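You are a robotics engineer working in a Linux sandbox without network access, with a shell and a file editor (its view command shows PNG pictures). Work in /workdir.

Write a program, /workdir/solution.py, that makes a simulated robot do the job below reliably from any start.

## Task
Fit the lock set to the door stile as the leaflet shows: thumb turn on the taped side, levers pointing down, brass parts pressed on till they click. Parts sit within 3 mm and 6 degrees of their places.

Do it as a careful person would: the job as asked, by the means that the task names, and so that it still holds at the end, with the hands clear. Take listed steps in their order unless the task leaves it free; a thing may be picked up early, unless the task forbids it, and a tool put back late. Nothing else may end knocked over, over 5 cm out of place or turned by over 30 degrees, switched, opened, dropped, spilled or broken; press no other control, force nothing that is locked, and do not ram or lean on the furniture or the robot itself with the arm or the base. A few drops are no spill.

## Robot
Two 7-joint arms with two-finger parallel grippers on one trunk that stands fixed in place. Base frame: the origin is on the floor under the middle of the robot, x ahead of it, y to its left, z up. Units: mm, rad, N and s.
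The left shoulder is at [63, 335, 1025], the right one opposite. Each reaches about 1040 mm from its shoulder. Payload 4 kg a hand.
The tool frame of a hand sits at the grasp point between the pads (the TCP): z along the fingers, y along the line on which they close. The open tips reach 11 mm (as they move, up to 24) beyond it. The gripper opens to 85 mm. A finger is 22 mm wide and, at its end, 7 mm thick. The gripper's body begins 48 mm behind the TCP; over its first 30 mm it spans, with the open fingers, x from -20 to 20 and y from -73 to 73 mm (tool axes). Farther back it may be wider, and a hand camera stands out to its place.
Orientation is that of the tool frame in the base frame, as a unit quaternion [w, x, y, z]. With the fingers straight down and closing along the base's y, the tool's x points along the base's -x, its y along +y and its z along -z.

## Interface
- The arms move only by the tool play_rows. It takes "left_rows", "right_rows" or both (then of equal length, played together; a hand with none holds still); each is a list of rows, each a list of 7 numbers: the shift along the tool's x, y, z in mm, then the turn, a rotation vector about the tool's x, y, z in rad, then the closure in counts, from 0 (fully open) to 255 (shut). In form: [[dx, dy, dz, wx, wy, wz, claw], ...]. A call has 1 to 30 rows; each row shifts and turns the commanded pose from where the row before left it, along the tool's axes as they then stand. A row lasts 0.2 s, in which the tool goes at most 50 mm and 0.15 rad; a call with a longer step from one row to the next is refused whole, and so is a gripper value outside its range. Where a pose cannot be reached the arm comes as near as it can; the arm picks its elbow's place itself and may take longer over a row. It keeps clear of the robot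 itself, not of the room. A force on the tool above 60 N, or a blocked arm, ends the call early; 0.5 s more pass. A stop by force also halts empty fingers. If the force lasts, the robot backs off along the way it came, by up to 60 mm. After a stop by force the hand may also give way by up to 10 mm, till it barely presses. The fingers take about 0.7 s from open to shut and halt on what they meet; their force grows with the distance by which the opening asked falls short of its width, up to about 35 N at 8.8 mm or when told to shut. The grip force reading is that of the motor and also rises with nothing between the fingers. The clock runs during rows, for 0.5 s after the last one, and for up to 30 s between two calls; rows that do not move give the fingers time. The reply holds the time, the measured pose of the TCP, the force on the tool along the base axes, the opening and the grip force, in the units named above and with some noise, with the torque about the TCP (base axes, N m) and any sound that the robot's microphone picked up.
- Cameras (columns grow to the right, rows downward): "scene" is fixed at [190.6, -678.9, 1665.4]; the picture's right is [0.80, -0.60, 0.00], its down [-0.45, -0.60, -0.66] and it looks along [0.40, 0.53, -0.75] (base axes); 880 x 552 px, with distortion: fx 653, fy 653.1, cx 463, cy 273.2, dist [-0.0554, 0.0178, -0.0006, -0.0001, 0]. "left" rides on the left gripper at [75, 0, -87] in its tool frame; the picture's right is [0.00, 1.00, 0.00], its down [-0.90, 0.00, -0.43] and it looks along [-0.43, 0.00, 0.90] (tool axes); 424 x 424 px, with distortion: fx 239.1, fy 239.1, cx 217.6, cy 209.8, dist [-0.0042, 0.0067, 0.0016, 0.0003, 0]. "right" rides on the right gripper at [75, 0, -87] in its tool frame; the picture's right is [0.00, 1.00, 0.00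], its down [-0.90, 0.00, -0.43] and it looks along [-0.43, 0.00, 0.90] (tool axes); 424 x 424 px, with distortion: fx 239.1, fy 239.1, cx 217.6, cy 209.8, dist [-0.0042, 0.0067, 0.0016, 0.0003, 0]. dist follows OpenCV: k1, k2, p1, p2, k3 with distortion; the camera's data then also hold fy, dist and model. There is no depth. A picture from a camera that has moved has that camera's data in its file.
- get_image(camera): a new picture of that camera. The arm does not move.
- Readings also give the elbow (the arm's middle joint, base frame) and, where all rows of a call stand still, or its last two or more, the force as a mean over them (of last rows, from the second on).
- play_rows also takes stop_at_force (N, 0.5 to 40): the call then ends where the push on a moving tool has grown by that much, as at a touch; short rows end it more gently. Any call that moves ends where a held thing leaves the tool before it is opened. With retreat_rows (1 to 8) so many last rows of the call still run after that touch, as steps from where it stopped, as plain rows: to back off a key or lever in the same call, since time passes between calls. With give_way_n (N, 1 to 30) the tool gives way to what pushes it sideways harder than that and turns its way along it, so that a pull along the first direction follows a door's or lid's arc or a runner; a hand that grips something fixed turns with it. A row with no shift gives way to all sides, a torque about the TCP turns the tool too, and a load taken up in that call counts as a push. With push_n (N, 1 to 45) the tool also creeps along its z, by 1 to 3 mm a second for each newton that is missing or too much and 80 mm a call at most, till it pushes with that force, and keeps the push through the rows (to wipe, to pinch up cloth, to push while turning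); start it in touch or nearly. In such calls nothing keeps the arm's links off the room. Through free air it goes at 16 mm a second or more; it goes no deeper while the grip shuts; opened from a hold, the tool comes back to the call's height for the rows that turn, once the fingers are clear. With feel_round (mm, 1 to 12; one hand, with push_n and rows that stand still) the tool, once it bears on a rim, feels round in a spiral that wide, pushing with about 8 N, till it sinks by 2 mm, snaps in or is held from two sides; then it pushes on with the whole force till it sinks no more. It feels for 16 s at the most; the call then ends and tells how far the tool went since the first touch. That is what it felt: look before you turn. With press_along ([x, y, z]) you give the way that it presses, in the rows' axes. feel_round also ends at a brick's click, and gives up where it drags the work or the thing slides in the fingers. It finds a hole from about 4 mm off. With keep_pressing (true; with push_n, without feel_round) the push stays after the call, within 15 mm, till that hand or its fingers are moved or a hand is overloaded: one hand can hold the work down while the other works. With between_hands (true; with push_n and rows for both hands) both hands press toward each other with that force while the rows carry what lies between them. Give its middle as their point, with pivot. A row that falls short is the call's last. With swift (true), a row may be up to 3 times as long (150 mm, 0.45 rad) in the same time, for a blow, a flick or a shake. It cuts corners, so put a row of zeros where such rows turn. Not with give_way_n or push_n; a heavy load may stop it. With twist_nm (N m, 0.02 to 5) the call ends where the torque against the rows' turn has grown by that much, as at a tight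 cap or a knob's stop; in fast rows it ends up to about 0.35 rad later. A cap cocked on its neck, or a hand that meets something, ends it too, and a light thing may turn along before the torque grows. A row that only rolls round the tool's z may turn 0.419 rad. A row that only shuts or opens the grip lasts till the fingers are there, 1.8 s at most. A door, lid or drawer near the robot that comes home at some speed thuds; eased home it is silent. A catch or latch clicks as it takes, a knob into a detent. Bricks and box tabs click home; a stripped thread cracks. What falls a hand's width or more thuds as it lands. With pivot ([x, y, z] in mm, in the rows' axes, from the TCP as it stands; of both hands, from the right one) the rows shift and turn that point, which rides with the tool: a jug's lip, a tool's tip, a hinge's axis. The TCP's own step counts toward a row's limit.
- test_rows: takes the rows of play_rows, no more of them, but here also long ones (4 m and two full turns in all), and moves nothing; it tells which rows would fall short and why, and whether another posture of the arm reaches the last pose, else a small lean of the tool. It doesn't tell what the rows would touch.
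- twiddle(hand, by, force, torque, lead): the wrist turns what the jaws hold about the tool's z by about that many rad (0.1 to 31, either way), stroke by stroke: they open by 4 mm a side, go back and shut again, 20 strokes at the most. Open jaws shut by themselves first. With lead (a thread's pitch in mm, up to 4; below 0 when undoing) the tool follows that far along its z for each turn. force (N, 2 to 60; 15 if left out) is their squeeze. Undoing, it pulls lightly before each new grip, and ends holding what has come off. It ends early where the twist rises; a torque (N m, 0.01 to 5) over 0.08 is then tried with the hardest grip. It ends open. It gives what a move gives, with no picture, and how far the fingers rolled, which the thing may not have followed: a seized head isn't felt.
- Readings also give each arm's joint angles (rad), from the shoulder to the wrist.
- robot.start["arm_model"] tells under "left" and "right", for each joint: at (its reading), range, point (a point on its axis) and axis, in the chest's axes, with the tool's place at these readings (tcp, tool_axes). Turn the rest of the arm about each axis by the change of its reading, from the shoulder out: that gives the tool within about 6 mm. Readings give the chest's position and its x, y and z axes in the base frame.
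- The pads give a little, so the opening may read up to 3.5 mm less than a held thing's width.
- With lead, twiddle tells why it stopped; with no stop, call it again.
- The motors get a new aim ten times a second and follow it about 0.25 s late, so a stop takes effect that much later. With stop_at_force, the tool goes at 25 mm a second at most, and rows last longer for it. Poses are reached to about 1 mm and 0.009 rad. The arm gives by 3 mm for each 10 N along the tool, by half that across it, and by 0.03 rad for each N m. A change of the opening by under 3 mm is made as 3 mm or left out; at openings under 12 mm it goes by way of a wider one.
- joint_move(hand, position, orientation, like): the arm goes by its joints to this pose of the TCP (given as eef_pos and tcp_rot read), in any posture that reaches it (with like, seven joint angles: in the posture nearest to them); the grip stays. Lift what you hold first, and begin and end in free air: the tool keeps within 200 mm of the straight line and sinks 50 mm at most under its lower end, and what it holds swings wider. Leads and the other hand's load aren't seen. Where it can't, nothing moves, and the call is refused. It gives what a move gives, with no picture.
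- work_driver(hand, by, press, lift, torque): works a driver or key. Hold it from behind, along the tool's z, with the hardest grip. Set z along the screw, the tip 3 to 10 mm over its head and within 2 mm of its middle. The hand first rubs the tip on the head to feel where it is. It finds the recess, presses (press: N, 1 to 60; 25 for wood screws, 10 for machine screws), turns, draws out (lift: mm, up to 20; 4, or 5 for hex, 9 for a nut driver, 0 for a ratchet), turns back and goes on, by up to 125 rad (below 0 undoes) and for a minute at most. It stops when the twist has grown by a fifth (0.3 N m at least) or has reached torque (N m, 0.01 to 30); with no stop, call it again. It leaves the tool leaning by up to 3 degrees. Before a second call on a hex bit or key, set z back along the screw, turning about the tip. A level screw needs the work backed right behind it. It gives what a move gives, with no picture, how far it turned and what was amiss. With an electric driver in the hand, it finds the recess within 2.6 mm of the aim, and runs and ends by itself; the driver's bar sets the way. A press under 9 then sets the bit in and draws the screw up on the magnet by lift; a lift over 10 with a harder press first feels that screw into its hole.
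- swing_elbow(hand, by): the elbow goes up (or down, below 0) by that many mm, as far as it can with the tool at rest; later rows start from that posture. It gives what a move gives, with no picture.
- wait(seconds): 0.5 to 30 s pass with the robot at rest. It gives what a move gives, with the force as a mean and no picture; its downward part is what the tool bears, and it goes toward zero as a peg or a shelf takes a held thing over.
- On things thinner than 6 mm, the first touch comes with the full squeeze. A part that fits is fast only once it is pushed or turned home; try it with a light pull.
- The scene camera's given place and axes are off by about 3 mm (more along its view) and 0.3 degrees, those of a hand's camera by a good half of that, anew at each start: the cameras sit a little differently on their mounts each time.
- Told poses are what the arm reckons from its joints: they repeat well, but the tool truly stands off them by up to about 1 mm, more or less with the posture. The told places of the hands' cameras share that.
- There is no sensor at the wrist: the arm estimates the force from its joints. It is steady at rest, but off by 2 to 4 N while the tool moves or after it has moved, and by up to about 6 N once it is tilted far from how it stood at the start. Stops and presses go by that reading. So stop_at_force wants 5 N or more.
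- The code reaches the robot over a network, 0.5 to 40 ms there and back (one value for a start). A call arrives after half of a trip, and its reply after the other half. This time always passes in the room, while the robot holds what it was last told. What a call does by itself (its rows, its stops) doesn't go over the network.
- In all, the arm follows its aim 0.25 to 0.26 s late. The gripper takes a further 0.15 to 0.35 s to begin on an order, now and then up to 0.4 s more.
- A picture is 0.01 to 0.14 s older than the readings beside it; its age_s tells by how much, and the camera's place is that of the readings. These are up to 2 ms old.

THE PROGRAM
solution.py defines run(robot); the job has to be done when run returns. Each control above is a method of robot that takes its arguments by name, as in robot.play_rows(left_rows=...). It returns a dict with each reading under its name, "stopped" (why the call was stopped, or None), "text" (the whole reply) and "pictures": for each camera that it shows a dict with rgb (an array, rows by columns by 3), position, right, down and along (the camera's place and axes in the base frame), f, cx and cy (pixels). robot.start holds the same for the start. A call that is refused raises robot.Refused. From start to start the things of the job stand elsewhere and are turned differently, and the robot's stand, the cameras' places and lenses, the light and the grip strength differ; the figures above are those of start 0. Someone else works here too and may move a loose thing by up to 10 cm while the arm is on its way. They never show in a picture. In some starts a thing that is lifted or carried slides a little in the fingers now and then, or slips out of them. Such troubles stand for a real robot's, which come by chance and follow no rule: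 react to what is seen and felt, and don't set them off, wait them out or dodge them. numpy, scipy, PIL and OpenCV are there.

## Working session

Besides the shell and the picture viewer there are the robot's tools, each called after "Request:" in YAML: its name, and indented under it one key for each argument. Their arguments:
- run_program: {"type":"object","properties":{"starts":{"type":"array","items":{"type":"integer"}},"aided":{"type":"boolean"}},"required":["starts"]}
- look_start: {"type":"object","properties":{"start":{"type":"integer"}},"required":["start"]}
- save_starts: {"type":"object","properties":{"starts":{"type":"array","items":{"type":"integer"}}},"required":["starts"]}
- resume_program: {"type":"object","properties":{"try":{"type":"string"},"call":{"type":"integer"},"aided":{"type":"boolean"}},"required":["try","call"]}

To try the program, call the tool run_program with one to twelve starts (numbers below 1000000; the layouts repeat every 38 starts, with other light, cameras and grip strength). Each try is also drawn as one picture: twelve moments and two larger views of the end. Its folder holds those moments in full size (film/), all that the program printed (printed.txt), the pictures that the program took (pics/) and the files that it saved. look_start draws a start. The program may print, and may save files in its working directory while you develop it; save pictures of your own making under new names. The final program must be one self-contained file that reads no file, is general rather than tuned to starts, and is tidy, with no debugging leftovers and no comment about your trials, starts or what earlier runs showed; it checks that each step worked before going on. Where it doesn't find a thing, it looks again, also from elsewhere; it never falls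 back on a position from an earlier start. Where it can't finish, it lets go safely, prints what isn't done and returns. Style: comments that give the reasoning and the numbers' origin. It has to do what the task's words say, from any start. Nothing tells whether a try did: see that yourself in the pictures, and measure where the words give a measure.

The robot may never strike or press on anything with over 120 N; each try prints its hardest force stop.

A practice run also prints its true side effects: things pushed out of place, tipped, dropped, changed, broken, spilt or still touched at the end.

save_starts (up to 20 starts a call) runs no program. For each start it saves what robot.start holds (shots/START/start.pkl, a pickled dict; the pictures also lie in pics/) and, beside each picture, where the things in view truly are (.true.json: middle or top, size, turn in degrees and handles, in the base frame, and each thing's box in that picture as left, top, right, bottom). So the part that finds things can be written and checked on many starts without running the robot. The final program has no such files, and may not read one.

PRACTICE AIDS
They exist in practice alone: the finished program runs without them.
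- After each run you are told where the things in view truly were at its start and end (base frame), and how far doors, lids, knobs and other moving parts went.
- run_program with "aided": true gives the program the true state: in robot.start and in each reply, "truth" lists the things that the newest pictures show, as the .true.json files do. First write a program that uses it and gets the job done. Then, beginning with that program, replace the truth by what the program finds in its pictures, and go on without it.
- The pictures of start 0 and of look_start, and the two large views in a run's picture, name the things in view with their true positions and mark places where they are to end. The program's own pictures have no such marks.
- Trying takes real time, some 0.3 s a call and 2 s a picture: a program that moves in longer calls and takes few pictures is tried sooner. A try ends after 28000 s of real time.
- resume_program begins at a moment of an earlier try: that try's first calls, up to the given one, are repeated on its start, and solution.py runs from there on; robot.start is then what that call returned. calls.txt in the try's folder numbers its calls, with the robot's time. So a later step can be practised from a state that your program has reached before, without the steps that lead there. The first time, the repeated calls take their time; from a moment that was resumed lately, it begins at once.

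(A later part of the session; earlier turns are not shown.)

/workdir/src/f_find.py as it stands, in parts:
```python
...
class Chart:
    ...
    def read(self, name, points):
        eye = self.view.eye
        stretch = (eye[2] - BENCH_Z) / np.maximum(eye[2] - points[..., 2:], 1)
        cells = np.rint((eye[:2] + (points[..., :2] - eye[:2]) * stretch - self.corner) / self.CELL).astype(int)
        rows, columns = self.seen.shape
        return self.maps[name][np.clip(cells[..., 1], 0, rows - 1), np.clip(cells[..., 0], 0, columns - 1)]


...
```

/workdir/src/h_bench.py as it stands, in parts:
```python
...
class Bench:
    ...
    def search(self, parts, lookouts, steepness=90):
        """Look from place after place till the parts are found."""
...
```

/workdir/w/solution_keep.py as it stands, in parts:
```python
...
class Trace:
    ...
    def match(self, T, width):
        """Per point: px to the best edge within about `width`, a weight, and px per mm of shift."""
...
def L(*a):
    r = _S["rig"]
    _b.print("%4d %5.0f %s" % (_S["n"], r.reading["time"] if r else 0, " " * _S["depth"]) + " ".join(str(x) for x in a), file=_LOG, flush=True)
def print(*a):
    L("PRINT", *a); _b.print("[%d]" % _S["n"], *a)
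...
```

Request:
run_program:
  starts: [545,546,547,548,549,550,551,552,553,554,555,556]
  aided: true

```text
start 545: the program ran to its end; ended at 1583 s after 955 calls; force stops 0; side effects: none; picture: runs/054_start545/film.png
truly, at the start (base frame, mm): mortise lock middle [647.0, 294.0, 799.0], turned -112.0 degrees; long spindle middle [601.0, -495.0, 764.0], turned -116.0 degrees; short spindle middle [547.0, -468.0, 763.0], turned -116.0 degrees; lock faceplate middle [655.0, -521.0, 761.0], turned -26.0 degrees; lever rose middle [499.0, -54.0, 745.0], turned 106.0 degrees; lever rose middle [596.0, -256.0, 745.0], turned 37.0 degrees; red indicator middle [532.0, 119.0, 750.0], turned -15.0 degrees; thumb turn middle [563.0, -366.0, 758.0], turned -167.0 degrees; door lever middle [698.0, 87.0, 749.0], turned 153.0 degrees; door lever middle [707.0, -280.0, 749.0], turned -169.0 degrees; lock holder middle [647.0, 294.0, 760.0], turned -112.0 degrees
truly, at the end (base frame, mm): mortise lock middle [670.0, -100.0, 887.0], turned -90.0 degrees; long spindle middle [631.0, -99.0, 863.0], turned 90.0 degrees; lock faceplate middle [670.0, -100.0, 919.0], turned -90.0 degrees; lever rose middle [631.0, -73.0, 863.0], turned 0.0 degrees; lever rose middle [631.0, -127.0, 863.0], turned -180.0 degrees; red indicator middle [709.0, -67.0, 863.0], turned 180.0 degrees; thumb turn middle [709.0, -140.0, 863.0], turned 178.0 degrees; door lever middle [631.0, -160.0, 818.0], turned 178.0 degrees; door lever middle [632.0, -39.0, 818.0], turned 0.0 degrees
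[363] thumb turn: it slipped out of the fingers
[386] thumb turn: it slipped out of the fingers
[412] thumb turn: it slipped out of the fingers
[870] left lever: it slipped out of the fingers
[954] The lock set is fitted.
time 1582.7 calls 954 cpu 152

start 546: the program ran to its end; ended at 1179 s after 749 calls; force stops 0; side effects: none; picture: runs/054_start546/film.png
truly, at the start (base frame, mm): mortise lock middle [678.0, 357.0, 799.0], turned -60.0 degrees; long spindle middle [548.0, -460.0, 764.0], turned -82.0 degrees; short spindle middle [488.0, -468.0, 763.0], turned -82.0 degrees; lock faceplate middle [607.0, -451.0, 761.0], turned 8.0 degrees; lever rose middle [656.0, 180.0, 745.0], turned -79.0 degrees; lever rose middle [476.0, -158.0, 745.0], turned 28.0 degrees; red indicator middle [487.0, 305.0, 750.0], turned 26.0 degrees; thumb turn middle [429.0, -272.0, 758.0], turned 110.0 degrees; door lever middle [586.0, 39.0, 749.0], turned -144.0 degrees; door lever middle [620.0, -163.0, 749.0], turned -171.0 degrees
truly, at the end (base frame, mm): mortise lock middle [570.0, -50.0, 887.0], turned -90.0 degrees; lock faceplate middle [570.0, -50.0, 919.0], turned -90.0 degrees; lever rose middle [531.0, -23.0, 863.0], turned 0.0 degrees; lever rose middle [531.0, -77.0, 863.0], turned 0.0 degrees; red indicator middle [609.0, -17.0, 863.0], turned 0.0 degrees; thumb turn middle [609.0, -91.0, 863.0], turned 3.0 degrees; door lever middle [532.0, -111.0, 818.0], turned 0.0 degrees; door lever middle [529.0, 11.0, 818.0], turned -180.0 degrees; parts rest middle [553.0, -459.0, 750.0], turned -82.0 degrees
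[748] The lock set is fitted.
time 1179.4 calls 748 cpu 75

start 547: the program ran to its end; ended at 1383 s after 854 calls; force stops 0; side effects: none; picture: runs/054_start547/film.png
truly, at the start (base frame, mm): mortise lock middle [561.0, 515.0, 799.0], turned -92.0 degrees; long spindle middle [576.0, -239.0, 764.0], turned -74.0 degrees; short spindle middle [518.0, -255.0, 763.0], turned -74.0 degrees; lock faceplate middle [633.0, -223.0, 761.0], turned 16.0 degrees; lever rose middle [387.0, 230.0, 745.0], turned -169.0 degrees; lever rose middle [621.0, 240.0, 745.0], turned -126.0 degrees; red indicator middle [601.0, 378.0, 750.0], turned -144.0 degrees; thumb turn middle [615.0, -19.0, 758.0], turned 77.0 degrees; door lever middle [492.0, 284.0, 749.0], turned 176.0 degrees; door lever middle [512.0, -71.0, 749.0], turned 165.0 degrees; lock holder middle [561.0, 515.0, 760.0], turned -92.0 degrees; parts rest middle [580.0, -237.0, 750.0], turned -74.0 degrees
truly, at the end (base frame, mm): mortise lock middle [570.0, 100.0, 887.0], turned -90.0 degrees; long spindle middle [531.0, 97.0, 863.0], turned -90.0 degrees; lock faceplate middle [570.0, 100.0, 919.0], turned -90.0 degrees; lever rose middle [531.0, 73.0, 863.0], turned 0.0 degrees; lever rose middle [531.0, 127.0, 863.0], turned -180.0 degrees; red indicator middle [609.0, 133.0, 863.0], turned -180.0 degrees; thumb turn middle [609.0, 59.0, 863.0], turned 173.0 degrees; door lever middle [530.0, 39.0, 818.0], turned 180.0 degrees; door lever middle [530.0, 161.0, 818.0], turned -180.0 degrees
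[299] indicator: it slipped out of the fingers
[404] thumb turn: it slipped out of the fingers
[648] right lever: it slipped out of the fingers
[769] left lever: it slipped out of the fingers
[853] The lock set is fitted.
time 1383.5 calls 853 cpu 113

start 548: the program ran to its end; ended at 1215 s after 737 calls; force stops 0; side effects: none; picture: runs/054_start548/film.png
truly, at the start (base frame, mm): mortise lock middle [648.0, 383.0, 799.0], turned -63.0 degrees; long spindle middle [564.0, -348.0, 764.0], turned -102.0 degrees; short spindle middle [505.0, -335.0, 763.0], turned -102.0 degrees; lock faceplate middle [623.0, -360.0, 761.0], turned -12.0 degrees; lever rose middle [481.0, 413.0, 745.0], turned 114.0 degrees; lever rose middle [383.0, -19.0, 745.0], turned -164.0 degrees; red indicator middle [708.0, 188.0, 750.0], turned 61.0 degrees; thumb turn middle [410.0, 122.0, 758.0], turned 1.0 degrees; door lever middle [516.0, 155.0, 749.0], turned 145.0 degrees; door lever middle [493.0, -142.0, 749.0], turned 161.0 degrees; lock holder middle [648.0, 383.0, 760.0], turned -63.0 degrees
truly, at the end (base frame, mm): mortise lock middle [570.0, 50.0, 887.0], turned -90.0 degrees; long spindle middle [531.0, 46.0, 863.0], turned 90.0 degrees; lock faceplate middle [570.0, 50.0, 919.0], turned -90.0 degrees; lever rose middle [531.0, 77.0, 863.0], turned 0.0 degrees; lever rose middle [531.0, 23.0, 863.0], turned -180.0 degrees; red indicator middle [609.0, 83.0, 863.0], turned 180.0 degrees; thumb turn middle [609.0, 9.0, 863.0], turned 178.0 degrees; door lever middle [531.0, -11.0, 818.0], turned 179.0 degrees; door lever middle [172.0, -83.0, 55.0], turned 118.0 degrees; parts rest middle [569.0, -349.0, 750.0], turned -102.0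 degrees
[703] left lever: it slipped out of the fingers
[732] left lever: no hand can get at it
[732] left lever: no hand can get at it
[732] left lever: no hand can get at it
[732] left lever: no hand can get at it
[732] left lever: no hand can get at it
[732] left lever: no hand can get at it
[732] left lever: no hand can get at it
[732] left lever: no hand can get at it
[732] left lever: no hand can get at it
[732] Stopped: the left lever couldn't be fitted
[734] Not done: left lever
time 1215.3 calls 734 cpu 102

start 549: the program ran to its end; ended at 1138 s after 735 calls; force stops 0; side effects: none; picture: runs/054_start549/film.png
truly, at the start (base frame, mm): mortise lock middle [653.0, 257.0, 799.0], turned -105.0 degrees; long spindle middle [441.0, -503.0, 764.0], turned -55.0 degrees; short spindle middle [392.0, -537.0, 763.0], turned -55.0 degrees; lock faceplate middle [490.0, -469.0, 761.0], turned 35.0 degrees; lever rose middle [717.0, 11.0, 745.0], turned -166.0 degrees; lever rose middle [645.0, -338.0, 745.0], turned -175.0 degrees; red indicator middle [591.0, 89.0, 750.0], turned 169.0 degrees; thumb turn middle [548.0, -259.0, 758.0], turned -125.0 degrees; door lever middle [365.0, 54.0, 749.0], turned 148.0 degrees; door lever middle [393.0, -320.0, 749.0], turned 169.0 degrees; lock holder middle [653.0, 257.0, 760.0], turned -105.0 degrees
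truly, at the end (base frame, mm): mortise lock middle [520.0, -100.0, 887.0], turned -90.0 degrees; long spindle middle [481.0, -103.0, 863.0], turned -90.0 degrees; lock faceplate middle [520.0, -100.0, 919.0], turned -90.0 degrees; lever rose middle [481.0, -73.0, 863.0], turned 0.0 degrees; lever rose middle [481.0, -127.0, 863.0], turned 180.0 degrees; red indicator middle [559.0, -67.0, 863.0], turned 0.0 degrees; thumb turn middle [559.0, -141.0, 863.0], turned 3.0 degrees; door lever middle [481.0, -161.0, 818.0], turned 178.0 degrees; door lever middle [481.0, -39.0, 818.0], turned -2.0 degrees; parts rest middle [445.0, -500.0, 750.0], turned -55.0 degrees
[735] The lock set is fitted.
time 1138.3 calls 735 cpu 71

start 550: the program ran to its end; ended at 1410 s after 880 calls; force stops 0; side effects: none; picture: runs/054_start550/film.png
truly, at the start (base frame, mm): mortise lock middle [684.0, 236.0, 799.0], turned -94.0 degrees; long spindle middle [549.0, -441.0, 764.0], turned -110.0 degrees; short spindle middle [493.0, -421.0, 763.0], turned -110.0 degrees; lock faceplate middle [606.0, -461.0, 761.0], turned -20.0 degrees; lever rose middle [381.0, 27.0, 745.0], turned -106.0 degrees; lever rose middle [630.0, -16.0, 745.0], turned -82.0 degrees; red indicator middle [528.0, 42.0, 750.0], turned -78.0 degrees; thumb turn middle [576.0, -198.0, 758.0], turned -107.0 degrees; door lever middle [512.0, 151.0, 749.0], turned 171.0 degrees; door lever middle [597.0, -302.0, 749.0], turned 175.0 degrees; lock holder middle [684.0, 236.0, 760.0], turned -94.0 degrees
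truly, at the end (base frame, mm): mortise lock middle [570.0, -100.0, 887.0], turned -90.0 degrees; lock faceplate middle [570.0, -100.0, 919.0], turned -90.0 degrees; lever rose middle [531.0, -73.0, 863.0], turned -180.0 degrees; lever rose middle [531.0, -127.0, 863.0], turned 0.0 degrees; red indicator middle [609.0, -67.0, 863.0], turned -180.0 degrees; thumb turn middle [609.0, -140.0, 863.0], turned -179.0 degrees; door lever middle [531.0, -160.0, 818.0], turned 178.0 degrees; door lever middle [531.0, -39.0, 818.0], turned -6.0 degrees; parts rest middle [554.0, -443.0, 750.0], turned -110.0 degrees
[429] right rose: it slipped out of the fingers
[674] left lever: it slipped out of the fingers
[797] right lever: it slipped out of the fingers
[880] The lock set is fitted.
time 1409.7 calls 880 cpu 107

start 551: the program ran to its end; ended at 1318 s after 790 calls; force stops 0; side effects: ls lever1 on the floor; picture: runs/054_start551/film.png
truly, at the start (base frame, mm): mortise lock middle [454.0, 435.0, 799.0], turned -63.0 degrees; long spindle middle [390.0, -321.0, 764.0], turned -81.0 degrees; short spindle middle [331.0, -331.0, 763.0], turned -81.0 degrees; lock faceplate middle [450.0, -312.0, 761.0], turned 9.0 degrees; lever rose middle [413.0, 188.0, 745.0], turned 113.0 degrees; lever rose middle [550.0, 111.0, 745.0], turned 1.0 degrees; red indicator middle [359.0, 37.0, 750.0], turned 34.0 degrees; thumb turn middle [440.0, -152.0, 758.0], turned 169.0 degrees; door lever middle [532.0, 192.0, 749.0], turned -177.0 degrees; door lever middle [567.0, -81.0, 749.0], turned 178.0 degrees
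truly, at the end (base frame, mm): mortise lock middle [520.0, 50.0, 887.0], turned -90.0 degrees; long spindle middle [481.0, 46.0, 863.0], turned 90.0 degrees; lock faceplate middle [520.0, 50.0, 919.0], turned -90.0 degrees; lever rose middle [481.0, 77.0, 863.0], turned 0.0 degrees; lever rose middle [481.0, 23.0, 863.0], turned 180.0 degrees; red indicator middle [559.0, 83.0, 863.0], turned -180.0 degrees; thumb turn middle [559.0, 9.0, 863.0], turned 176.0 degrees; door lever middle [481.0, -11.0, 818.0], turned 1.0 degrees; door lever middle [152.0, 235.0, 9.0], turned -47.0 degrees; lock holder middle [455.0, 434.0, 760.0], turned -62.0 degrees; parts rest middle [395.0, -321.0, 750.0], turned -81.0 degrees
[50] lock: it slipped out of the fingers
[405] thumb turn: it slipped out of the fingers
[749] left lever: it slipped out of the fingers
[785] left lever: no hand can get at it
[785] left lever: no hand can get at it
[785] left lever: no hand can get at it
[785] left lever: no hand can get at it
[785] left lever: no hand can get at it
[785] left lever: no hand can get at it
[785] left lever: no hand can get at it
[785] left lever: no hand can get at it
[785] left lever: no hand can get at it
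[785] Stopped: the left lever couldn't be fitted
[786] Not done: left lever
time 1318.3 calls 786 cpu 144

start 552: the program ran to its end; ended at 1297 s after 805 calls; force stops 0; side effects: none; picture: runs/054_start552/film.png
truly, at the start (base frame, mm): mortise lock middle [516.0, 281.0, 799.0], turned -68.0 degrees; long spindle middle [539.0, -383.0, 764.0], turned -90.0 degrees; short spindle middle [479.0, -383.0, 763.0], turned -90.0 degrees; lock faceplate middle [599.0, -383.0, 761.0], turned 0.0 degrees; lever rose middle [616.0, -148.0, 745.0], turned -65.0 degrees; lever rose middle [603.0, 33.0, 745.0], turned -45.0 degrees; red indicator middle [691.0, 46.0, 750.0], turned -52.0 degrees; thumb turn middle [495.0, -505.0, 758.0], turned 144.0 degrees; door lever middle [437.0, 100.0, 749.0], turned 150.0 degrees; door lever middle [479.0, -221.0, 749.0], turned -145.0 degrees; lock holder middle [516.0, 281.0, 760.0], turned -68.0 degrees; parts rest middle [544.0, -383.0, 750.0], turned -90.0 degrees
truly, at the end (base frame, mm): mortise lock middle [570.0, -49.0, 887.0], turned -90.0 degrees; lock faceplate middle [570.0, -49.0, 919.0], turned -90.0 degrees; lever rose middle [531.0, -77.0, 863.0], turned 0.0 degrees; lever rose middle [531.0, -23.0, 863.0], turned -180.0 degrees; red indicator middle [609.0, -17.0, 863.0], turned -180.0 degrees; thumb turn middle [609.0, -90.0, 863.0], turned -175.0 degrees; door lever middle [532.0, -110.0, 818.0], turned 0.0 degrees; door lever middle [531.0, 11.0, 818.0], turned -177.0 degrees; lock holder middle [516.0, 281.0, 760.0], turned -68.0 degrees; parts rest middle [544.0, -383.0, 750.0], turned -90.0 degrees
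[156] short spindle: it slipped out of the fingers
[472] left rose: it slipped out of the fingers
[805] The lock set is fitted.
time 1296.6 calls 805 cpu 79

start 553: the program ran to its end; ended at 1228 s after 770 calls; force stops 0; side effects: none; picture: runs/054_start553/film.png
truly, at the start (base frame, mm): mortise lock middle [491.0, 349.0, 799.0], turned -61.0 degrees; long spindle middle [563.0, -411.0, 764.0], turned -125.0 degrees; short spindle middle [514.0, -376.0, 763.0], turned -125.0 degrees; lock faceplate middle [612.0, -445.0, 761.0], turned -35.0 degrees; lever rose middle [387.0, -55.0, 745.0], turned 28.0 degrees; lever rose middle [513.0, -152.0, 745.0], turned 127.0 degrees; red indicator middle [610.0, 9.0, 750.0], turned 104.0 degrees; thumb turn middle [384.0, -162.0, 758.0], turned -22.0 degrees; door lever middle [412.0, 85.0, 749.0], turned -172.0 degrees; door lever middle [507.0, -254.0, 749.0], turned -179.0 degrees
truly, at the end (base frame, mm): mortise lock middle [570.0, -50.0, 887.0], turned -90.0 degrees; long spindle middle [531.0, -52.0, 863.0], turned 90.0 degrees; lock faceplate middle [570.0, -50.0, 919.0], turned -90.0 degrees; lever rose middle [531.0, -23.0, 863.0], turned -180.0 degrees; lever rose middle [531.0, -77.0, 863.0], turned 0.0 degrees; red indicator middle [609.0, -17.0, 863.0], turned 0.0 degrees; thumb turn middle [609.0, -91.0, 863.0], turned -5.0 degrees; door lever middle [531.0, -111.0, 818.0], turned 179.0 degrees; door lever middle [531.0, 11.0, 818.0], turned -2.0 degrees; lock holder middle [491.0, 349.0, 760.0], turned -61.0 degrees; parts rest middle [567.0, -413.0, 750.0], turned -125.0 degrees
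[504] left rose: it slipped out of the fingers
[770] The lock set is fitted.
time 1227.6 calls 770 cpu 87

start 554: the program ran to its end; ended at 1196 s after 793 calls; force stops 0; side effects: none; picture: runs/054_start554/film.png
truly, at the start (base frame, mm): mortise lock middle [654.0, 283.0, 799.0], turned -108.0 degrees; long spindle middle [549.0, -403.0, 764.0], turned -96.0 degrees; short spindle middle [489.0, -397.0, 763.0], turned -96.0 degrees; lock faceplate middle [609.0, -410.0, 761.0], turned -6.0 degrees; lever rose middle [695.0, -151.0, 745.0], turned 38.0 degrees; lever rose middle [814.0, -188.0, 745.0], turned -112.0 degrees; red indicator middle [664.0, 41.0, 750.0], turned 86.0 degrees; thumb turn middle [492.0, -44.0, 758.0], turned 153.0 degrees; door lever middle [516.0, 148.0, 749.0], turned 173.0 degrees; door lever middle [522.0, -203.0, 749.0], turned -148.0 degrees
truly, at the end (base frame, mm): mortise lock middle [670.0, -49.0, 887.0], turned -90.0 degrees; lock faceplate middle [670.0, -49.0, 919.0], turned -90.0 degrees; lever rose middle [631.0, -23.0, 863.0], turned 0.0 degrees; lever rose middle [631.0, -77.0, 863.0], turned -180.0 degrees; red indicator middle [709.0, -17.0, 863.0], turned 0.0 degrees; thumb turn middle [709.0, -90.0, 863.0], turned -179.0 degrees; door lever middle [631.0, -110.0, 818.0], turned 1.0 degrees; door lever middle [631.0, 11.0, 818.0], turned -41.0 degrees; parts rest middle [554.0, -404.0, 750.0], turned -96.0 degrees
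[505] right rose: it slipped out of the fingers
[792] The lock set is fitted.
time 1196.0 calls 792 cpu 84

start 555: the program ran to its end; ended at 465 s after 244 calls; force stops 0; side effects: none; picture: runs/054_start555/film.png
truly, at the start (base frame, mm): mortise lock middle [682.0, 206.0, 799.0], turned -111.0 degrees; long spindle middle [575.0, -467.0, 764.0], turned -85.0 degrees; short spindle middle [516.0, -472.0, 763.0], turned -85.0 degrees; lock faceplate middle [635.0, -463.0, 761.0], turned 5.0 degrees; lever rose middle [571.0, -9.0, 745.0], turned -92.0 degrees; lever rose middle [391.0, -155.0, 745.0], turned -140.0 degrees; red indicator middle [466.0, 337.0, 750.0], turned -24.0 degrees; thumb turn middle [625.0, -201.0, 758.0], turned 43.0 degrees; door lever middle [418.0, 118.0, 749.0], turned -162.0 degrees; door lever middle [448.0, -333.0, 749.0], turned -173.0 degrees
truly, at the end (base frame, mm): mortise lock middle [571.0, -99.0, 887.0], turned -90.0 degrees; long spindle middle [576.0, -397.0, 755.0], turned -68.0 degrees; short spindle middle [516.0, -472.0, 763.0], turned -85.0 degrees; lock faceplate middle [635.0, -463.0, 761.0], turned 5.0 degrees; lever rose middle [571.0, -9.0, 745.0], turned -92.0 degrees; lever rose middle [391.0, -155.0, 745.0], turned -140.0 degrees; red indicator middle [466.0, 337.0, 750.0], turned -24.0 degrees; thumb turn middle [625.0, -201.0, 758.0], turned 43.0 degrees; door lever middle [418.0, 118.0, 749.0], turned -162.0 degrees; door lever middle [448.0, -333.0, 749.0], turned -173.0 degrees
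[70] long spindle: it slipped out of the fingers
[88] long spindle: the fingers shut to 0 mm, not to 8
[113] long spindle: the fingers shut to 0 mm, not to 8
[130] long spindle: the fingers shut to 0 mm, not to 8
[145] long spindle: the fingers shut to 0 mm, not to 8
[160] long spindle: the fingers shut to 0 mm, not to 8
[183] long spindle: the fingers shut to 0 mm, not to 8
[200] long spindle: the fingers shut to 0 mm, not to 8
[216] long spindle: the fingers shut to 0 mm, not to 8
[241] long spindle: the fingers shut to 0 mm, not to 8
[243] Stopped: the long spindle couldn't be fitted
[244] Not done: long spindle, short spindle, faceplate, indicator, thumb turn, right rose, left rose, right lever, left lever
time 464.7 calls 244 cpu 55

start 556: the program ran to its end; ended at 1103 s after 700 calls; force stops 0; side effects: none; picture: runs/054_start556/film.png
truly, at the start (base frame, mm): mortise lock middle [737.0, 208.0, 799.0], turned -129.0 degrees; long spindle middle [649.0, -435.0, 764.0], turned -79.0 degrees; short spindle middle [590.0, -447.0, 763.0], turned -79.0 degrees; lock faceplate middle [708.0, -424.0, 761.0], turned 11.0 degrees; lever rose middle [583.0, 71.0, 745.0], turned -126.0 degrees; lever rose middle [760.0, -214.0, 745.0], turned -135.0 degrees; red indicator middle [560.0, 324.0, 750.0], turned 109.0 degrees; thumb turn middle [473.0, -446.0, 758.0], turned 81.0 degrees; door lever middle [576.0, 208.0, 749.0], turned 163.0 degrees; door lever middle [492.0, -269.0, 749.0], turned 179.0 degrees
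truly, at the end (base frame, mm): mortise lock middle [620.0, -50.0, 887.0], turned -90.0 degrees; lock faceplate middle [620.0, -50.0, 919.0], turned -90.0 degrees; lever rose middle [581.0, -23.0, 863.0], turned 0.0 degrees; lever rose middle [581.0, -77.0, 863.0], turned -180.0 degrees; red indicator middle [659.0, -17.0, 863.0], turned 0.0 degrees; thumb turn middle [659.0, -90.0, 863.0], turned -179.0 degrees; door lever middle [582.0, -110.0, 818.0], turned 1.0 degrees; door lever middle [581.0, 11.0, 818.0], turned -176.0 degrees
[700] The lock set is fitted.
time 1103.4 calls 700 cpu 73
```

```bash
cd /workdir/runs; for s in 548 551; do echo == $s; sed -n '/======== left lever/,/find/p' 054_start$s/log.txt | grep -v "sight" | cut -c1-190 | tail -22; done
```

```text
== 548
 686  1094 do ======== left lever cpu 72
 686  1094  pick 
 686  1094   pick -> 5.8 right #79 z[ 0.  0. -1.]
 688  1106   travel -> left [ 380.  390. 1150.] q[-1.4  0.3 -1.5  1.5  0.2  1.6  2.5]
 689  1109   travel -> right [ 464. -150.  887.] q[ 0.4  0.5  0.   1.8 -0.   0.9  2.4]
 691  1110   refresh -> ('pic88', (array([ 492.3, -142.4,  739.4]), -19), [([531.0, -11.0, 818.0], 179.0, 90), ([493.0, -142.0, 749.0], 161.0, 90)])
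 695  1115   refresh -> ('pic89', (array([ 492.3, -142.4,  739.2]), -19), [([531.0, -11.0, 818.0], 179.0, 90), ([493.0, -142.0, 749.0], 161.0, 90)])
 697  1120   creep -> False right at [ 472.1 -155.8  764.9] F[-0.9 -0.3  2.6] w30.7
 700  1123   grasp -> width 18.9 F[-0.9  0.9  2.6] off [ 0.   0.  -0.1] [ 0.  -0.1  0. ]
 702  1126  pick -> right w19 #79
 702  1126  hand_over 
 702  1126    REFUSED it found no way there; nothing moved right [0.42, 0.5, 0.01, 1.76, -0.0, 0.89, 2.4] [0.13, 0.28, 0.0, 1.78, -0.88, 1.14, 0.02] [-1.36, 0.25, -1.48, 1.47, 0.25, 1.65, 2.
 703  1131    # right joint_move thud stopped (right hand): the held thing left the tool; the commanded pose is now the measured one
 703  1131  PRINT left lever: it slipped out of the fingers
 703  1131  recover 
 704  1132   # right play_rows thud None
 706  1134  find [ 438.7 -106.6  950.2]
== 551
 724  1185 do ======== left lever cpu 107
 724  1185  pick 
 724  1185   pick -> 5.8 right #79 z[ 0.  0. -1.]
 726  1197   travel -> left [ 380.  390. 1150.] q[-1.4  0.2 -1.5  1.5  0.2  1.6  2.6]
 727  1201   travel -> right [ 551. -104.  886.] q[-0.   0.9 -0.9  1.4  0.7  1.2  2.2]
 729  1202   refresh -> ('pic99', (array([568. , -81.7, 739.5]), -2), [([481.0, -11.0, 818.0], 1.0, 90), ([567.0, -81.0, 749.0], 178.0, 90)])
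 733  1206   refresh -> ('pic100', (array([567.4, -81.7, 739.8]), -2), [([481.0, -11.0, 818.0], 1.0, 90), ([567.0, -81.0, 749.0], 178.0, 90)])
 735  1211   creep -> False right at [ 551.8 -100.8  765.4] F[0.9 1.7 2.1] w30.4
 746  1221   grasp -> width 18.8 F[-0.6  2.   0. ] off [-0.2  0.  -0.4] [0.  0.2 0. ]
 748  1224  pick -> right w19 #79
 748  1224  hand_over 
 749  1232    # right joint_move thud stopped (right hand): the held thing left the tool; the commanded pose is now the measured one
 749  1232  PRINT left lever: it slipped out of the fingers
 749  1232  recover 
 750  1232   # right play_rows thud, thud None
 752  1235  find [ 419.5  -63.  1038.1]
```

```bash
cd /workdir/runs; sed -n '/======== long spindle/,$p' 054_start555/log.txt | grep -v "travel" | cut -c1-170 | head -60
```

```text
  52    97 do ======== long spindle cpu 21
  52    97  pick 
  52    97   pick -> 0.9 right #0 z[ 0.  -0.5 -0.9]
  58   125    sight long spindle 0 [ 576.2 -467.7] 0.80
  58   125    sight short spindle 0 [ 516.  -472.9] 0.69
  58   125    sight faceplate 0 [ 635.4 -462.8] 0.69
  58   125    sight rest 0 [ 580.8 -468. ] 0.46
  58   125   refresh -> ('pic12', (array([ 576.2, -467.7,  740.3]), 94), [([575.0, -467.0, 764.0], -85.0, 0)])
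  62   130    sight long spindle 0 [ 576.4 -467.8] 0.75
  62   130    sight short spindle 0 [ 516.5 -472.8] 0.52
  62   130    sight faceplate 0 [ 635.2 -458.9] 0.53
  62   130    sight rest 0 [ 580.9 -467.8] 0.43
  62   130   refresh -> ('pic13', (array([ 576.4, -467.8,  740.3]), 94), [([575.0, -467.0, 764.0], -85.0, 0)])
  64   135   creep -> False right at [ 571.4 -410.8  782.6] F[0.3 0.8 0.2] w19.4
  67   137   grasp -> width 7.9 F[0.5 0.8 0.3] off [0. 0. 0.] [0.  0.1 0. ]
  69   141  pick -> right w8 #0
  69   141  insert right w8 #0
  70   143    # right joint_move None stopped (right hand): the held thing left the tool; the commanded pose is now the measured one
  70   143  PRINT long spindle: it slipped out of the fingers
  70   143  recover 
  72   145  find [ 553.9 -346.7  880.2]
  76   151   sight long spindle 0 [ 577.5 -396.9] 0.81
  76   151   sight long spindle 0 [ 516.  -461.9] 0.43
  76   151   sight long spindle 1 [ 445.1 -352.6] 0.48
  76   151  find -> (array([ 577.5, -396.9]), 0, [([576.0, -397.0, 755.0], -68.0, 12)])
  76   151  pick 
  76   151   pick -> 0.9 right #0 z[ 0.2 -0.5 -0.9]
  79   157    sight long spindle 0 [ 576.8 -395.7] 0.80
  79   157    sight short spindle 0 [ 516.3 -473.1] 0.76
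  79   157    sight faceplate 0 [ 636.6 -472.1] 0.47
  79   157    sight rest 0 [ 581.1 -467.9] 0.48
  79   157    sight lever 1 [ 448.4 -333.9] 0.41
  79   157    sight long spindle 0 [ 576.8 -395.7] 0.80
  79   157    sight long spindle 0 [ 515.1 -460.8] 0.25
  79   157    sight long spindle 0 [ 577.2 -396.9] 0.81
  79   157    sight long spindle 0 [ 574.2 -389.4] 0.75
  79   157    sight long spindle 1 [ 440.7 -354.2] 0.56
  79   157    sight long spindle 1 [ 795.1 -405.2] 0.10
  79   157    sight long spindle 1 [ 436.5 -355.1] 0.54
  79   157    sight long spindle 1 [ 792.6 -438.2] 0.10
  79   157    sight faceplate 0 [ 636.5 -471.4] 0.47
  79   157    sight faceplate 0 [ 636.5 -470.5] 0.46
  79   157    sight faceplate 0 [ 638.2 -489.9] 0.40
  79   157    sight faceplate 0 [ 635.8 -462.5] 0.62
  79   157   refresh -> ('pic15', (array([ 577.2, -396.9,  740.1]), 112), [([576.0, -397.0, 755.0], -68.0, 12)])
  83   163    sight long spindle 0 [ 577.4 -396.9] 0.76
  83   163    sight short spindle 0 [ 516.5 -472.8] 0.51
  83   163    sight rest 0 [ 581.1 -467.6] 0.50
  83   163   refresh -> ('pic16', (array([ 577.4, -396.9,  739.9]), 112), [([576.0, -397.0, 755.0], -68.0, 12)])
  85   167   creep -> False right at [ 556.1 -343.5  782.4] F[-2.5 -0.3 -1.1] w20.5
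  88   170  PRINT long spindle: the fingers shut to 0 mm, not to 8
  88   170  recover 
  90   174  pick 
  90   174   pick -> 1.5 left #0 z[ 0.2 -0.5 -0.9]
  96   201    sight long spindle 0 [ 573.2 -392.4] 0.82
  96   201    sight short spindle 0 [ 513.6 -467.7] 0.81
  96   201    sight faceplate 0 [ 632.5 -467.5] 0.53
  96   201    sight rest 0 [ 578.1 -465.1] 0.56
  96   201    sight lever 1 [ 447.2 -331.6] 0.50
  96   201    sight long spindle 0 [ 573.2 -392.4] 0.82
```

```bash
cd /workdir/runs; cat > ../w/slips.py <<'EOF'
import glob,re,sys
import numpy as np
def vec(s): return np.array([float(x) for x in re.findall(r'-?\d+\.?\d*(?:e-?\d+)?',s)])
rows=[]
for f in sorted(glob.glob('/workdir/runs/0*_start*/log.txt')):
    run=f.split('/')[-2]; L=open(f).read().split('\n'); stile=None; phase=None
    for i,l in enumerate(L):
        m=re.search(r'survey -> (\[[^\]]*\])',l)
        if m: stile=vec(m.group(1))
        m=re.match(r'\s*\d+\s+\d+\s+(pick|hand_over|insert|set_down)\b(?! ->)',l)
        if m: phase=m.group(1)
        m=re.search(r'PRINT (.*): it slipped',l)
        if m and stile is not None:
            ctl=next((re.search(r'(joint_move|play_rows)',x).group(1) for x in L[i-1:i-4:-1] if 'left the tool' in x),'?')
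            a=next((x for x in L[i:i+12] if re.search(r' find \[',x)),None)
            b=next((x for x in L[i:] if re.search(r' find -> ',x) or 'Stopped' in x),'')
            if a is None: continue
            p=vec(a.split('find')[1]); q=vec(re.search(r'array\((\[[^\]]*\])',b).group(1)) if 'array' in b else None
            rows.append((m.group(1).replace('left ','').replace('right ',''),run,phase,ctl,(p-[*stile[:2],740]).round(),None if q is None else (q-p[:2]).round()))
for r in sorted(rows,key=lambda r:(r[0],r[4][2])):
    if len(sys.argv)<2 or r[0] in sys.argv[1:]: print(r[0],r[1].replace('_start',':'),r[2],r[3][:5],r[4].astype(int),None if r[5] is None else (r[5].astype(int).tolist(),int(np.hypot(*r[5]))))
print(len(rows))
EOF
python ../w/slips.py
```

```text
indicator 032:535 pick play_ [-98 127  77] ([0, -5], 5)
indicator 050:534 insert joint [-156  258   99] ([35, -38], 51)
indicator 032:535 pick play_ [  6 107 131] ([-57, -23], 61)
indicator 054:547 insert joint [ 52 271 145] ([-3, -12], 12)
indicator 032:529 pick play_ [-38 105 155] ([-25, 34], 42)
indicator 032:529 hand_over joint [-126  119  311] ([69, 126], 143)
lever 050:543 pick play_ [ 30 199  62] ([21, 8], 22)
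lever 032:529 pick play_ [ -59 -220   66] ([10, 21], 23)
lever 054:547 pick play_ [ -79 -185   69] ([16, 14], 21)
lever 032:534 pick play_ [ -96 -162   70] ([-7, 25], 25)
lever 050:542 pick play_ [-133 -151   71] ([-18, 68], 70)
lever 032:534 pick play_ [-10 119  72] ([17, 3], 17)
lever 054:545 pick play_ [  26 -202   72] ([20, -52], 55)
lever 050:540 hand_over joint [ -74 -131  108] ([46, -24], 51)
lever 050:537 pick play_ [ 20 222 113] ([14, -54], 55)
lever 028:514 insert play_ [-39 -32 123] ([5, -70], 70)
lever 050:540 insert joint [ -39 -162  123] ([-1, 65], 65)
lever 054:550 insert joint [-40 163 123] ([-3, -69], 69)
lever 032:529 pick play_ [-35 265 124] ([24, 57], 61)
lever 019:3 insert joint [-78 146 146] ([18, -62], 64)
lever 050:543 hand_over joint [ 45 252 150] ([7, -42], 42)
lever 050:544 hand_over joint [ -89 -202  153] ([65, -1], 65)
lever 019:3 hand_over joint [-36 213 175] ([-94, 119], 151)
lever 028:514 insert joint [ -20 -180  188] ([21, 62], 65)
lever 054:547 hand_over joint [-57 291 190] ([2, 23], 23)
lever 054:548 hand_over joint [-132 -159  210] ([205, 466], 509)
lever 028:514 hand_over joint [-112  -85  227] ([21, -136], 137)
lever 054:550 hand_over joint [-141  158  244] ([-23, -41], 47)
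lever 050:542 insert joint [ -56 -113  251] ([62, 6], 62)
lever 050:542 hand_over joint [-72 -73 265] ([26, -8], 27)
lever 050:543 hand_over joint [-116 -116  279] ([150, 52], 158)
lever 054:551 hand_over joint [-100 -112  298] ([49, -238], 242)
lever 050:543 hand_over joint [-127 -110  301] ([-47, 38], 60)
lever 050:540 hand_over joint [-126 -122  303] ([102, -350], 364)
lock 019:3 pick play_ [111 439 162] ([-16, -12], 20)
lock 050:542 pick play_ [-12 301 162] ([-17, 1], 17)
lock 054:551 pick play_ [-75 380 195] ([7, 5], 8)
lock 020:503 insert joint [-32 296 196] ([15, -588], 588)
lock 032:529 pick play_ [-166  415  213] ([1, -2], 2)
lock 019:0 insert joint [-148  361  224] None
long spindle 020:500 pick play_ [ -86 -304   87] ([16, -53], 55)
long spindle 020:500 pick play_ [ -87 -301   88] ([17, -47], 49)
long spindle 028:519 insert joint [ -88 -251  138] ([11, -56], 57)
long spindle 054:555 insert joint [ -16 -249  140] ([24, -50], 55)
rose 054:553 pick play_ [-185   -4   69] ([1, -4], 4)
rose 032:529 pick play_ [197  95  71] ([6, -2], 6)
rose 054:552 pick play_ [37 85 72] ([-4, -3], 5)
rose 054:554 pick play_ [ 124 -131  120] ([10, 2], 10)
rose 032:531 insert joint [-40 138 126] None
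rose 050:541 insert joint [-33 142 135] ([-35, -90], 96)
rose 054:550 insert joint [ 51 110 234] ([126, -2], 126)
short spindle 028:515 pick play_ [ -32 -293   86] ([-24, -33], 40)
short spindle 032:534 pick play_ [-156 -313   86] ([-14, -38], 40)
short spindle 032:534 pick play_ [-155 -312   87] ([-13, -37], 39)
short spindle 050:537 pick play_ [ -19 -336   88] ([-12, -37], 38)
short spindle 054:552 insert joint [ -60 -198   99] ([2, -11], 11)
short spindle 050:543 insert joint [-114 -204  149] ([8, -32], 32)
short spindle 050:541 insert joint [  -3 -194  166] ([38, 2], 38)
thumb turn 028:512 pick play_ [ -67 -100   77] ([-8, 22], 23)
thumb turn 054:547 pick play_ [  44 -122   87] ([0, 2], 2)
thumb turn 028:513 pick play_ [ -81 -200   92] ([24, -46], 51)
thumb turn 028:512 insert joint [  20 -120   93] ([-91, 30], 95)
thumb turn 028:512 insert joint [ -10 -111  103] ([98, -11], 98)
thumb turn 054:545 insert play_ [ 39 -89 126] ([2, 36], 36)
thumb turn 054:545 pick play_ [ 47 -92 138] ([19, -29], 34)
thumb turn 054:545 pick play_ [ 43 -92 142] ([-2, 17], 17)
thumb turn 054:551 insert joint [ -92 -151  154] ([-59, -2], 59)
67
```

```bash
cd /workdir; sed -n 60,150p src/f_find.py; sed -n '/^def scan/,$p' src/c_vision.py; cat w/zr.py
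```

```text
        warmth, yellow = np.moveaxis(tint - bench, -1, 0)
        steel = np.clip(0.11 - 0.5 * bench[0], 0.15, 0.3)
        thing = ramp(warmth, 0.32 * steel, 0.7 * steel)
        wood = ramp(warmth - steel, 0.12, 0.25) * ramp(np.abs(yellow - 0.09 * warmth), 0.2, 0.1)
        shares = {"thing": thing, "metal": thing * (1 - wood), "red": ramp(yellow, -0.05, -0.15)}
        self.maps = {name: ((2 * share - 1) * self.seen).astype(np.float32) for name, share in shares.items()}
        # Places to search: every 3 mm, as a spindle is 6 mm wide.
        places = level_grid(*(self.corner[i] + np.arange(0, size, 3.0) for i, size in enumerate((1100, 1600))), BENCH_Z)
        self.places = places[on_bench(stile, places, 0)]

    def read(self, name, points):
        eye = self.view.eye
        stretch = (eye[2] - BENCH_Z) / np.maximum(eye[2] - points[..., 2:], 1)
        cells = np.rint((eye[:2] + (points[..., :2] - eye[:2]) * stretch - self.corner) / self.CELL).astype(int)
        rows, columns = self.seen.shape
        return self.maps[name][np.clip(cells[..., 1], 0, rows - 1), np.clip(cells[..., 0], 0, columns - 1)]


class Lie:
    """One way for a model to lie: its pose T over a spot on the bench, and probes in and round it.

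    Its outline from above repeats `repeats` times in a turn (0: it is round); `twins` are the
    turns (degrees) among which its edges then decide.  `stand` is the height of the wooden thing
    that bears it, if any, and `wood` the share of its surround which that fills; `askew` is by how
    many mm and degrees something may prop it up.
    """

    def __init__(self, model, T, repeats=1, twins=(0,), stand=0.0, wood=0.0, askew=0.1):
        self.model, self.T, self.twins = posed(model, T), T, twins
        self.stand, self.wood, self.askew = stand, wood, askew
        self.colour = "metal" if stand else "thing"
        corners = edge_points(self.model)
        low, high = corners.min(0) - 12, corners.max(0) + 12
        points = level_grid(np.arange(low[0], high[0]), np.arange(low[1], high[1]), 0)
        overhead = 1e6 * Z
        covered = hidden(self.model, np.eye(4), overhead, points - Z)
        for z in np.arange(max(low[2], 0), high[2], 3.0):
            points[hidden(self.model, np.eye(4), overhead, points * (1, 1, 0) + z * Z), 2] = z
        inward = ndimage.distance_transform_edt(covered)
        outward, nearest = ndimage.distance_transform_edt(~covered, return_indices=True)
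        points[..., 2] = points[..., 2][tuple(nearest)]
        self.inner = spaced(points[(inward >= 3) & (inward <= 5)], 40)
        # Brass throws a coloured halo on the bench, so the outer probes keep well off it.
        self.outer = spaced(points[np.abs(outward - (7 if stand else 10)) <= 1], 40)
        # Neighbouring turns differ by 5 mm at the far end.
        step = 5 / np.linalg.norm(self.inner[:, :2], axis=1).max()
        self.yaws = np.arange(0, 2 * np.pi / repeats, step) if repeats else [0.0]
        self.slide = max(8, 0.2 * np.ptp(corners[:, 0]))  # a long thing's place is least sure along it

    def likeness(self, chart, places, yaw):
        """-1 to 1 for each place: the colour is found within the outline and not round it.

        Up to a third of the probes may be out of sight without loss.
        """
        inner, outer = (chart.read(self.colour, places[:, None] + apply(turn(Z, yaw), probes))
                        for probes in (self.inner, self.outer))
        inner, outer = (values.mean(1) / np.maximum((values != 0).mean(1), 2 / 3) for values in (inner, outer))
        return (inner - outer) / 2

    def guesses(self, chart, count):
        """The likeliest spots (poses on the bench)."""
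        places = chart.places
        scores, yaws = np.zeros(len(places)), np.zeros(len(places))
        for yaw in self.yaws:
            probes = apply(turn(Z, yaw), self.inner[:4])
            keep = np.flatnonzero(chart.read(self.colour, places + probes[0]) > 0.3)
            keep = keep[chart.read(self.colour, places[keep, None] + probes).mean(1) > 0.2]
            score = self.likeness(chart, places[keep], yaw)
            better = score > scores[keep]
            scores[keep[better]], yaws[keep[better]] = score[better], yaw
        for _ in range(count):
            best = scores.argmax()
            if scores[best] < 0.35:
                return
            yield pose(places[best]) @ turn(Z, yaws[best])
            scores[np.linalg.norm(places - places[best], axis=1) < 25] = 0

    def centred(self, chart, spot):
        """The middle of the nearby spots that fit the colours best; highlights don't mislead this."""
        places = spot[:3, 3] + spread(self.slide, 8, 0, 1.0)[:, :3, 3] @ spot[:3, :3].T
        yaws = yaw_of(spot) + (self.yaws[1] * np.linspace(-1.5, 1.5, 7) if len(self.yaws) > 1 else np.zeros(1))
        scores = np.array([self.likeness(chart, places, yaw) for yaw in yaws])
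        weights = np.exp((scores - scores.max()) / 0.03)
        place = np.average(places, 0, weights.sum(0))
        return pose((*place[:2], BENCH_Z)) @ turn(Z, np.average(yaws, 0, weights.sum(1)))

    def measure(self, chart, spot, twins):
        """Refine a spot; returns it with a score from 0 to 1, for edges and colour."""
        spot, found = self.centred(chart, spot), []
        step = 10 * DEG if len(self.yaws) == 1 else 1 * DEG
        changes = spread(2, 2, 0, 1.0, [turn(Z, a * step) for a in (0, -1, 1)])
def scan(model, T, views, changes, screens=()):
    """Of the poses T @ change, the one whose outline lies best on the edges in the views."""
    changes, total = np.array(changes), np.zeros(len(changes))
    for view in views:
        points, tangents = outline(view, model, T, screens, spacing=4.0)
        if not len(points):
            continue
        moved = T @ changes @ inv(T)
        for first in range(0, len(moved), 500):
            R, t = moved[first:first + 500, :3, :3], moved[first:first + 500, None, :3, 3]
            at = points @ R.transpose(0, 2, 1) + t
            pixels = view.project(at)
            along = unit(view.project(at + 0.1 * tangents @ R.transpose(0, 2, 1)) - pixels + 1e-9)
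            across = along[..., ::-1] * (1, -1)
            a, b = view.colours(pixels + across), view.colours(pixels - across)
            contrast = np.linalg.norm(a - b, axis=-1) / ((a + b).mean(-1) + 60)
            total[first:first + 500] += clearness(contrast).sum(1)
    return T @ changes[total.argmax()]


def spread(x=0.0, y=0.0, z=0.0, step=1.0, turns=(np.eye(4),)):
    """Changes for `scan`: a grid of shifts up to x, y, z either way, each with all the turns."""
    xs, ys, zs = [step * np.arange(-round(r / step), round(r / step) + 1) for r in (x, y, z)]
    changes = np.tile(np.array(turns)[:, None], (1, len(xs) * len(ys) * len(zs), 1, 1))
    changes[..., :3, 3] += np.stack(np.meshgrid(xs, ys, zs), -1).reshape(-1, 3)
    return changes.reshape(-1, 4, 4)


class Trace:
    """A model's visible edge points in one view, with the picture's contrast across each."""

    PITCH = 0.5  # px between the samples across an edge

    def __init__(self, view, model, T, reach, screens=()):
        points, tangents = outline(view, model, T, screens)
        self.view, self.local, self.count = view, apply(inv(T), points), len(points)
        if not self.count:
            return
        self.pixels = view.project(points)
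        along = unit(view.project(points + 0.1 * tangents) - self.pixels)
        self.normals = along[:, ::-1] * (1, -1)
        across = np.arange(-reach - 1, reach + 1.01, self.PITCH)
        rows = self.pixels[:, None] + across[:, None] * self.normals[:, None]
        profile = np.mean([view.colours(rows + k * along[:, None]) for k in (-1, 0, 1)], axis=0)
        # Contrast: the change of colour per pixel as a share of the brightness round the edge.
        level = profile.mean((1, 2))[:, None] + 30
        contrast = np.linalg.norm(profile[:, 2:] - profile[:, :-2], axis=2) / level
        before, here, after = contrast[:, :-2], contrast[:, 1:-1], contrast[:, 2:]
        peak = (here >= before) & (here > after)
        self.contrast = np.where(peak, here, 0)
        bend = np.where(peak, before - 2 * here + after, -1)
        self.offsets = across[2:-2] + self.PITCH * np.where(peak, (before - after) / (2 * bend), 0)

    def match(self, T, width):
        """Per point: px to the best edge within about `width`, a weight, and px per mm of shift."""
        points = apply(T, self.local)
        pixels = self.view.project(points)
        misses = self.offsets - ((pixels - self.pixels) * self.normals).sum(1)[:, None]
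        merit = clearness(self.contrast) * np.exp(-0.5 * (misses / width) ** 2)
        best = np.arange(self.count), merit.argmax(1)
        slopes = [((self.view.project(points + 0.1 * e) - pixels) * self.normals).sum(1) / 0.1 for e in (X, Y, Z)]
        return misses[best], merit[best], np.column_stack(slopes)


def fit(model, T, views, slack, reach=6.0, screens=()):
    """Refine the pose T of a model on the views.

    `slack` holds how far the pose may be off, along and about its own axes (mm, degrees), and
    `reach` how far (px) from the drawn edges the real ones are sought.  Returns the pose and the
    share of the model's visible outline that lies on an edge.
    """
    start, stiffness = T, 1 / np.maximum(np.multiply(slack, [1, 1, 1, DEG, DEG, DEG]), 1e-6) ** 2
    widths = [w for w in (12.0, 8.0, 5.0, 3.0, 2.0, 1.3) if w < reach] + [0.8, 0.6]
    for width in widths:
        traces = [Trace(view, model, T, np.ceil(2 * width + 1), screens) for view in views]
        traces = [trace for trace in traces if trace.count]
        if sum(trace.count for trace in traces) < 12:
            return start, 0.0
        for _ in range(4):
            off = inv(start) @ T
            H, g = np.diag(stiffness), -stiffness * np.r_[off[:3, 3], rotvec(off)]
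            for trace in traces:
                miss, weight, slopes = trace.match(T, width)
                slopes = slopes @ T[:3, :3]
                J = np.hstack([slopes, np.cross(trace.local, slopes)])
                # Neighbouring points share their errors, so each counts as if 1.5 widths unsure.
                weight = weight / (1.5 * width) ** 2
                H, g = H + J.T @ (weight[:, None] * J), g + J.T @ (weight * miss)
            step = np.linalg.solve(H, g)
            T = T @ shift(*step[:3]) @ turn(step[3:])
    return T, float(np.concatenate([trace.match(T, 0.8)[1] for trace in traces]).mean())


# zr.py RUN start:idx:x,y,z ...  zoomed crops round a point
from dev import *
run=sys.argv[1]; ims=[]
for a in sys.argv[2:]:
    st,idx,p=a.split(':'); lg=Log(run,st); p=np.array(eval(p),float)
    for i in idx.split(','):
        v=lg[int(i)]; u=v.project(p[None])
        u=(u[0] if isinstance(u,tuple) else u).reshape(-1)[:2]; r=int(45*239/np.linalg.norm(v.eye-p))
        im=overlay(v,[],S=1); im=cv2.copyMakeBorder(im,200,200,200,200,0); x,y=int(u[0])+200,int(u[1])+200
        im=cv2.resize(im[y-r:y+r,x-r:x+r],(400,400),interpolation=cv2.INTER_CUBIC); cv2.putText(im,f'{st}:{i}',(10,30),0,0.9,(255,0,255),2); ims.append(im)
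tile(ims,4,400)
```

```bash
cd /workdir/w; python zr.py 054 555:14,15,16,17:576,-397,755 2>&1 | tail -3; cat p1.py | head -50
```

```text
# offline planning test on true layouts
from dev import *
import time
STXY=pickle.load(open('/workdir/w/stilexy.pkl','rb'))
def layout(st):
    job=Job(Fake(st)); b=job.bench; tr=truth(st); xy=STXY[st]
    b.stile=shift(xy[0],xy[1],920); b.room.put("fixed",STILE+BRACKETS+WALLS,b.stile)
    b.room.put("bench",[Box((-2000,2000),(-2000,2000),(0,BENCH_Z))],np.eye(4))
    b.room.top = apply(b.stile, (BENCH.low + BENCH.high) / 2)[:2], (BENCH.high - BENCH.low)[:2] / 2
    for a in b.rig.arms: a.told_mount=a.mount=MOUNT
    sv=View(b.rig.reading['pictures']['scene']); b.leaflet=find_leaflet([b.chart(sv)]*2,b.stile)
    if b.leaflet is not None: b.room.put('leaflet',LEAFLET,b.leaflet)
    names={'mortise lock':'lock','lock faceplate':'faceplate','lever rose':'rose','red indicator':'indicator','door lever':'lever'}
    for t in tr:
        n=names.get(t['name'],t['name']); ps=[p for p in b.all(n) if p.at is None]
        if not ps: continue
        p=ps[0]; c=t['centre']; a=t['yaw']*DEG; spot=shift(c[0],c[1],740)@turn(Z,a+(np.pi/2 if n in('lock','faceplate') else np.pi if n=='lever' else 0))
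        b.lay(p,p.kind.lies[0],spot)
    ls=b.all('long spindle')[0]
    if ls.at is not None: b.lay(b.all('rest')[0],b.all('rest')[0].kind.lies[0],ls.spot@turn(Z,np.pi/2))
    return job
if __name__=='__main__':
  for st in map(int,sys.argv[1:]):
    job=layout(st); b=job.bench; out=[]; t0=time.time()
    job.share_out()
    while job.next_step():
        step=job.next_step(); part=job.parts[step]; part.done=True; pl=Planner(b,part,step.place); s=step.title.replace('right ','R').replace('left ','L')[:4]+':'
        if not pl.finals: out.append(s+'NOFINAL'); b.forget(part); b.fix(part,step.place); continue
        if part.at is None: s+='?'; arm,grip=min(pl.finals,key=pl.finals.get)
        else:
            p=pl.pick(part.at)
            if p is None: s+='NOPICK'; arm,grip=min(pl.finals,key=pl.finals.get)
            else:
                c,arm,grip,T=p; s+='%s%.1f'%(arm.name[0],c)
                if c>=RELAY:
                    b.forget(part)
                    try: lie,spot,T=pl.relay(arm,grip); p=pl.pick(spot@lie.T); c,arm,grip,T=p; s+='>%s%.1f'%(arm.name[0],c)
                    except Trouble: s+='NORELAY'; arm,grip=min(pl.finals,key=pl.finals.get)
                if (arm,grip) not in pl.finals: grip=pl.meeting(arm,grip)[3]; arm=arm.other
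        goal=pl.way_in(arm,grip)[1]; b.forget(part)
        try:
            if step.kind in ("indicator","rose"):
                sp=b.all(step.over)[0]; touch_pose(b,sp,sp.place if sp.place[1,2]*arm.other.side>0 else sp.place@UPSIDE_DOWN)
            b.fix(part,goal)
            if part.kind.button: touch_pose(b,part,goal)
        except Trouble as e: s+='!'+str(e); b.fix(part,goal)
        out.append(s)
    print(st,b.stile[:2,3],'' if b.leaflet is not None else 'noleaf',' '.join(out),'t%.0f'%(time.time()-t0),flush=True)
```

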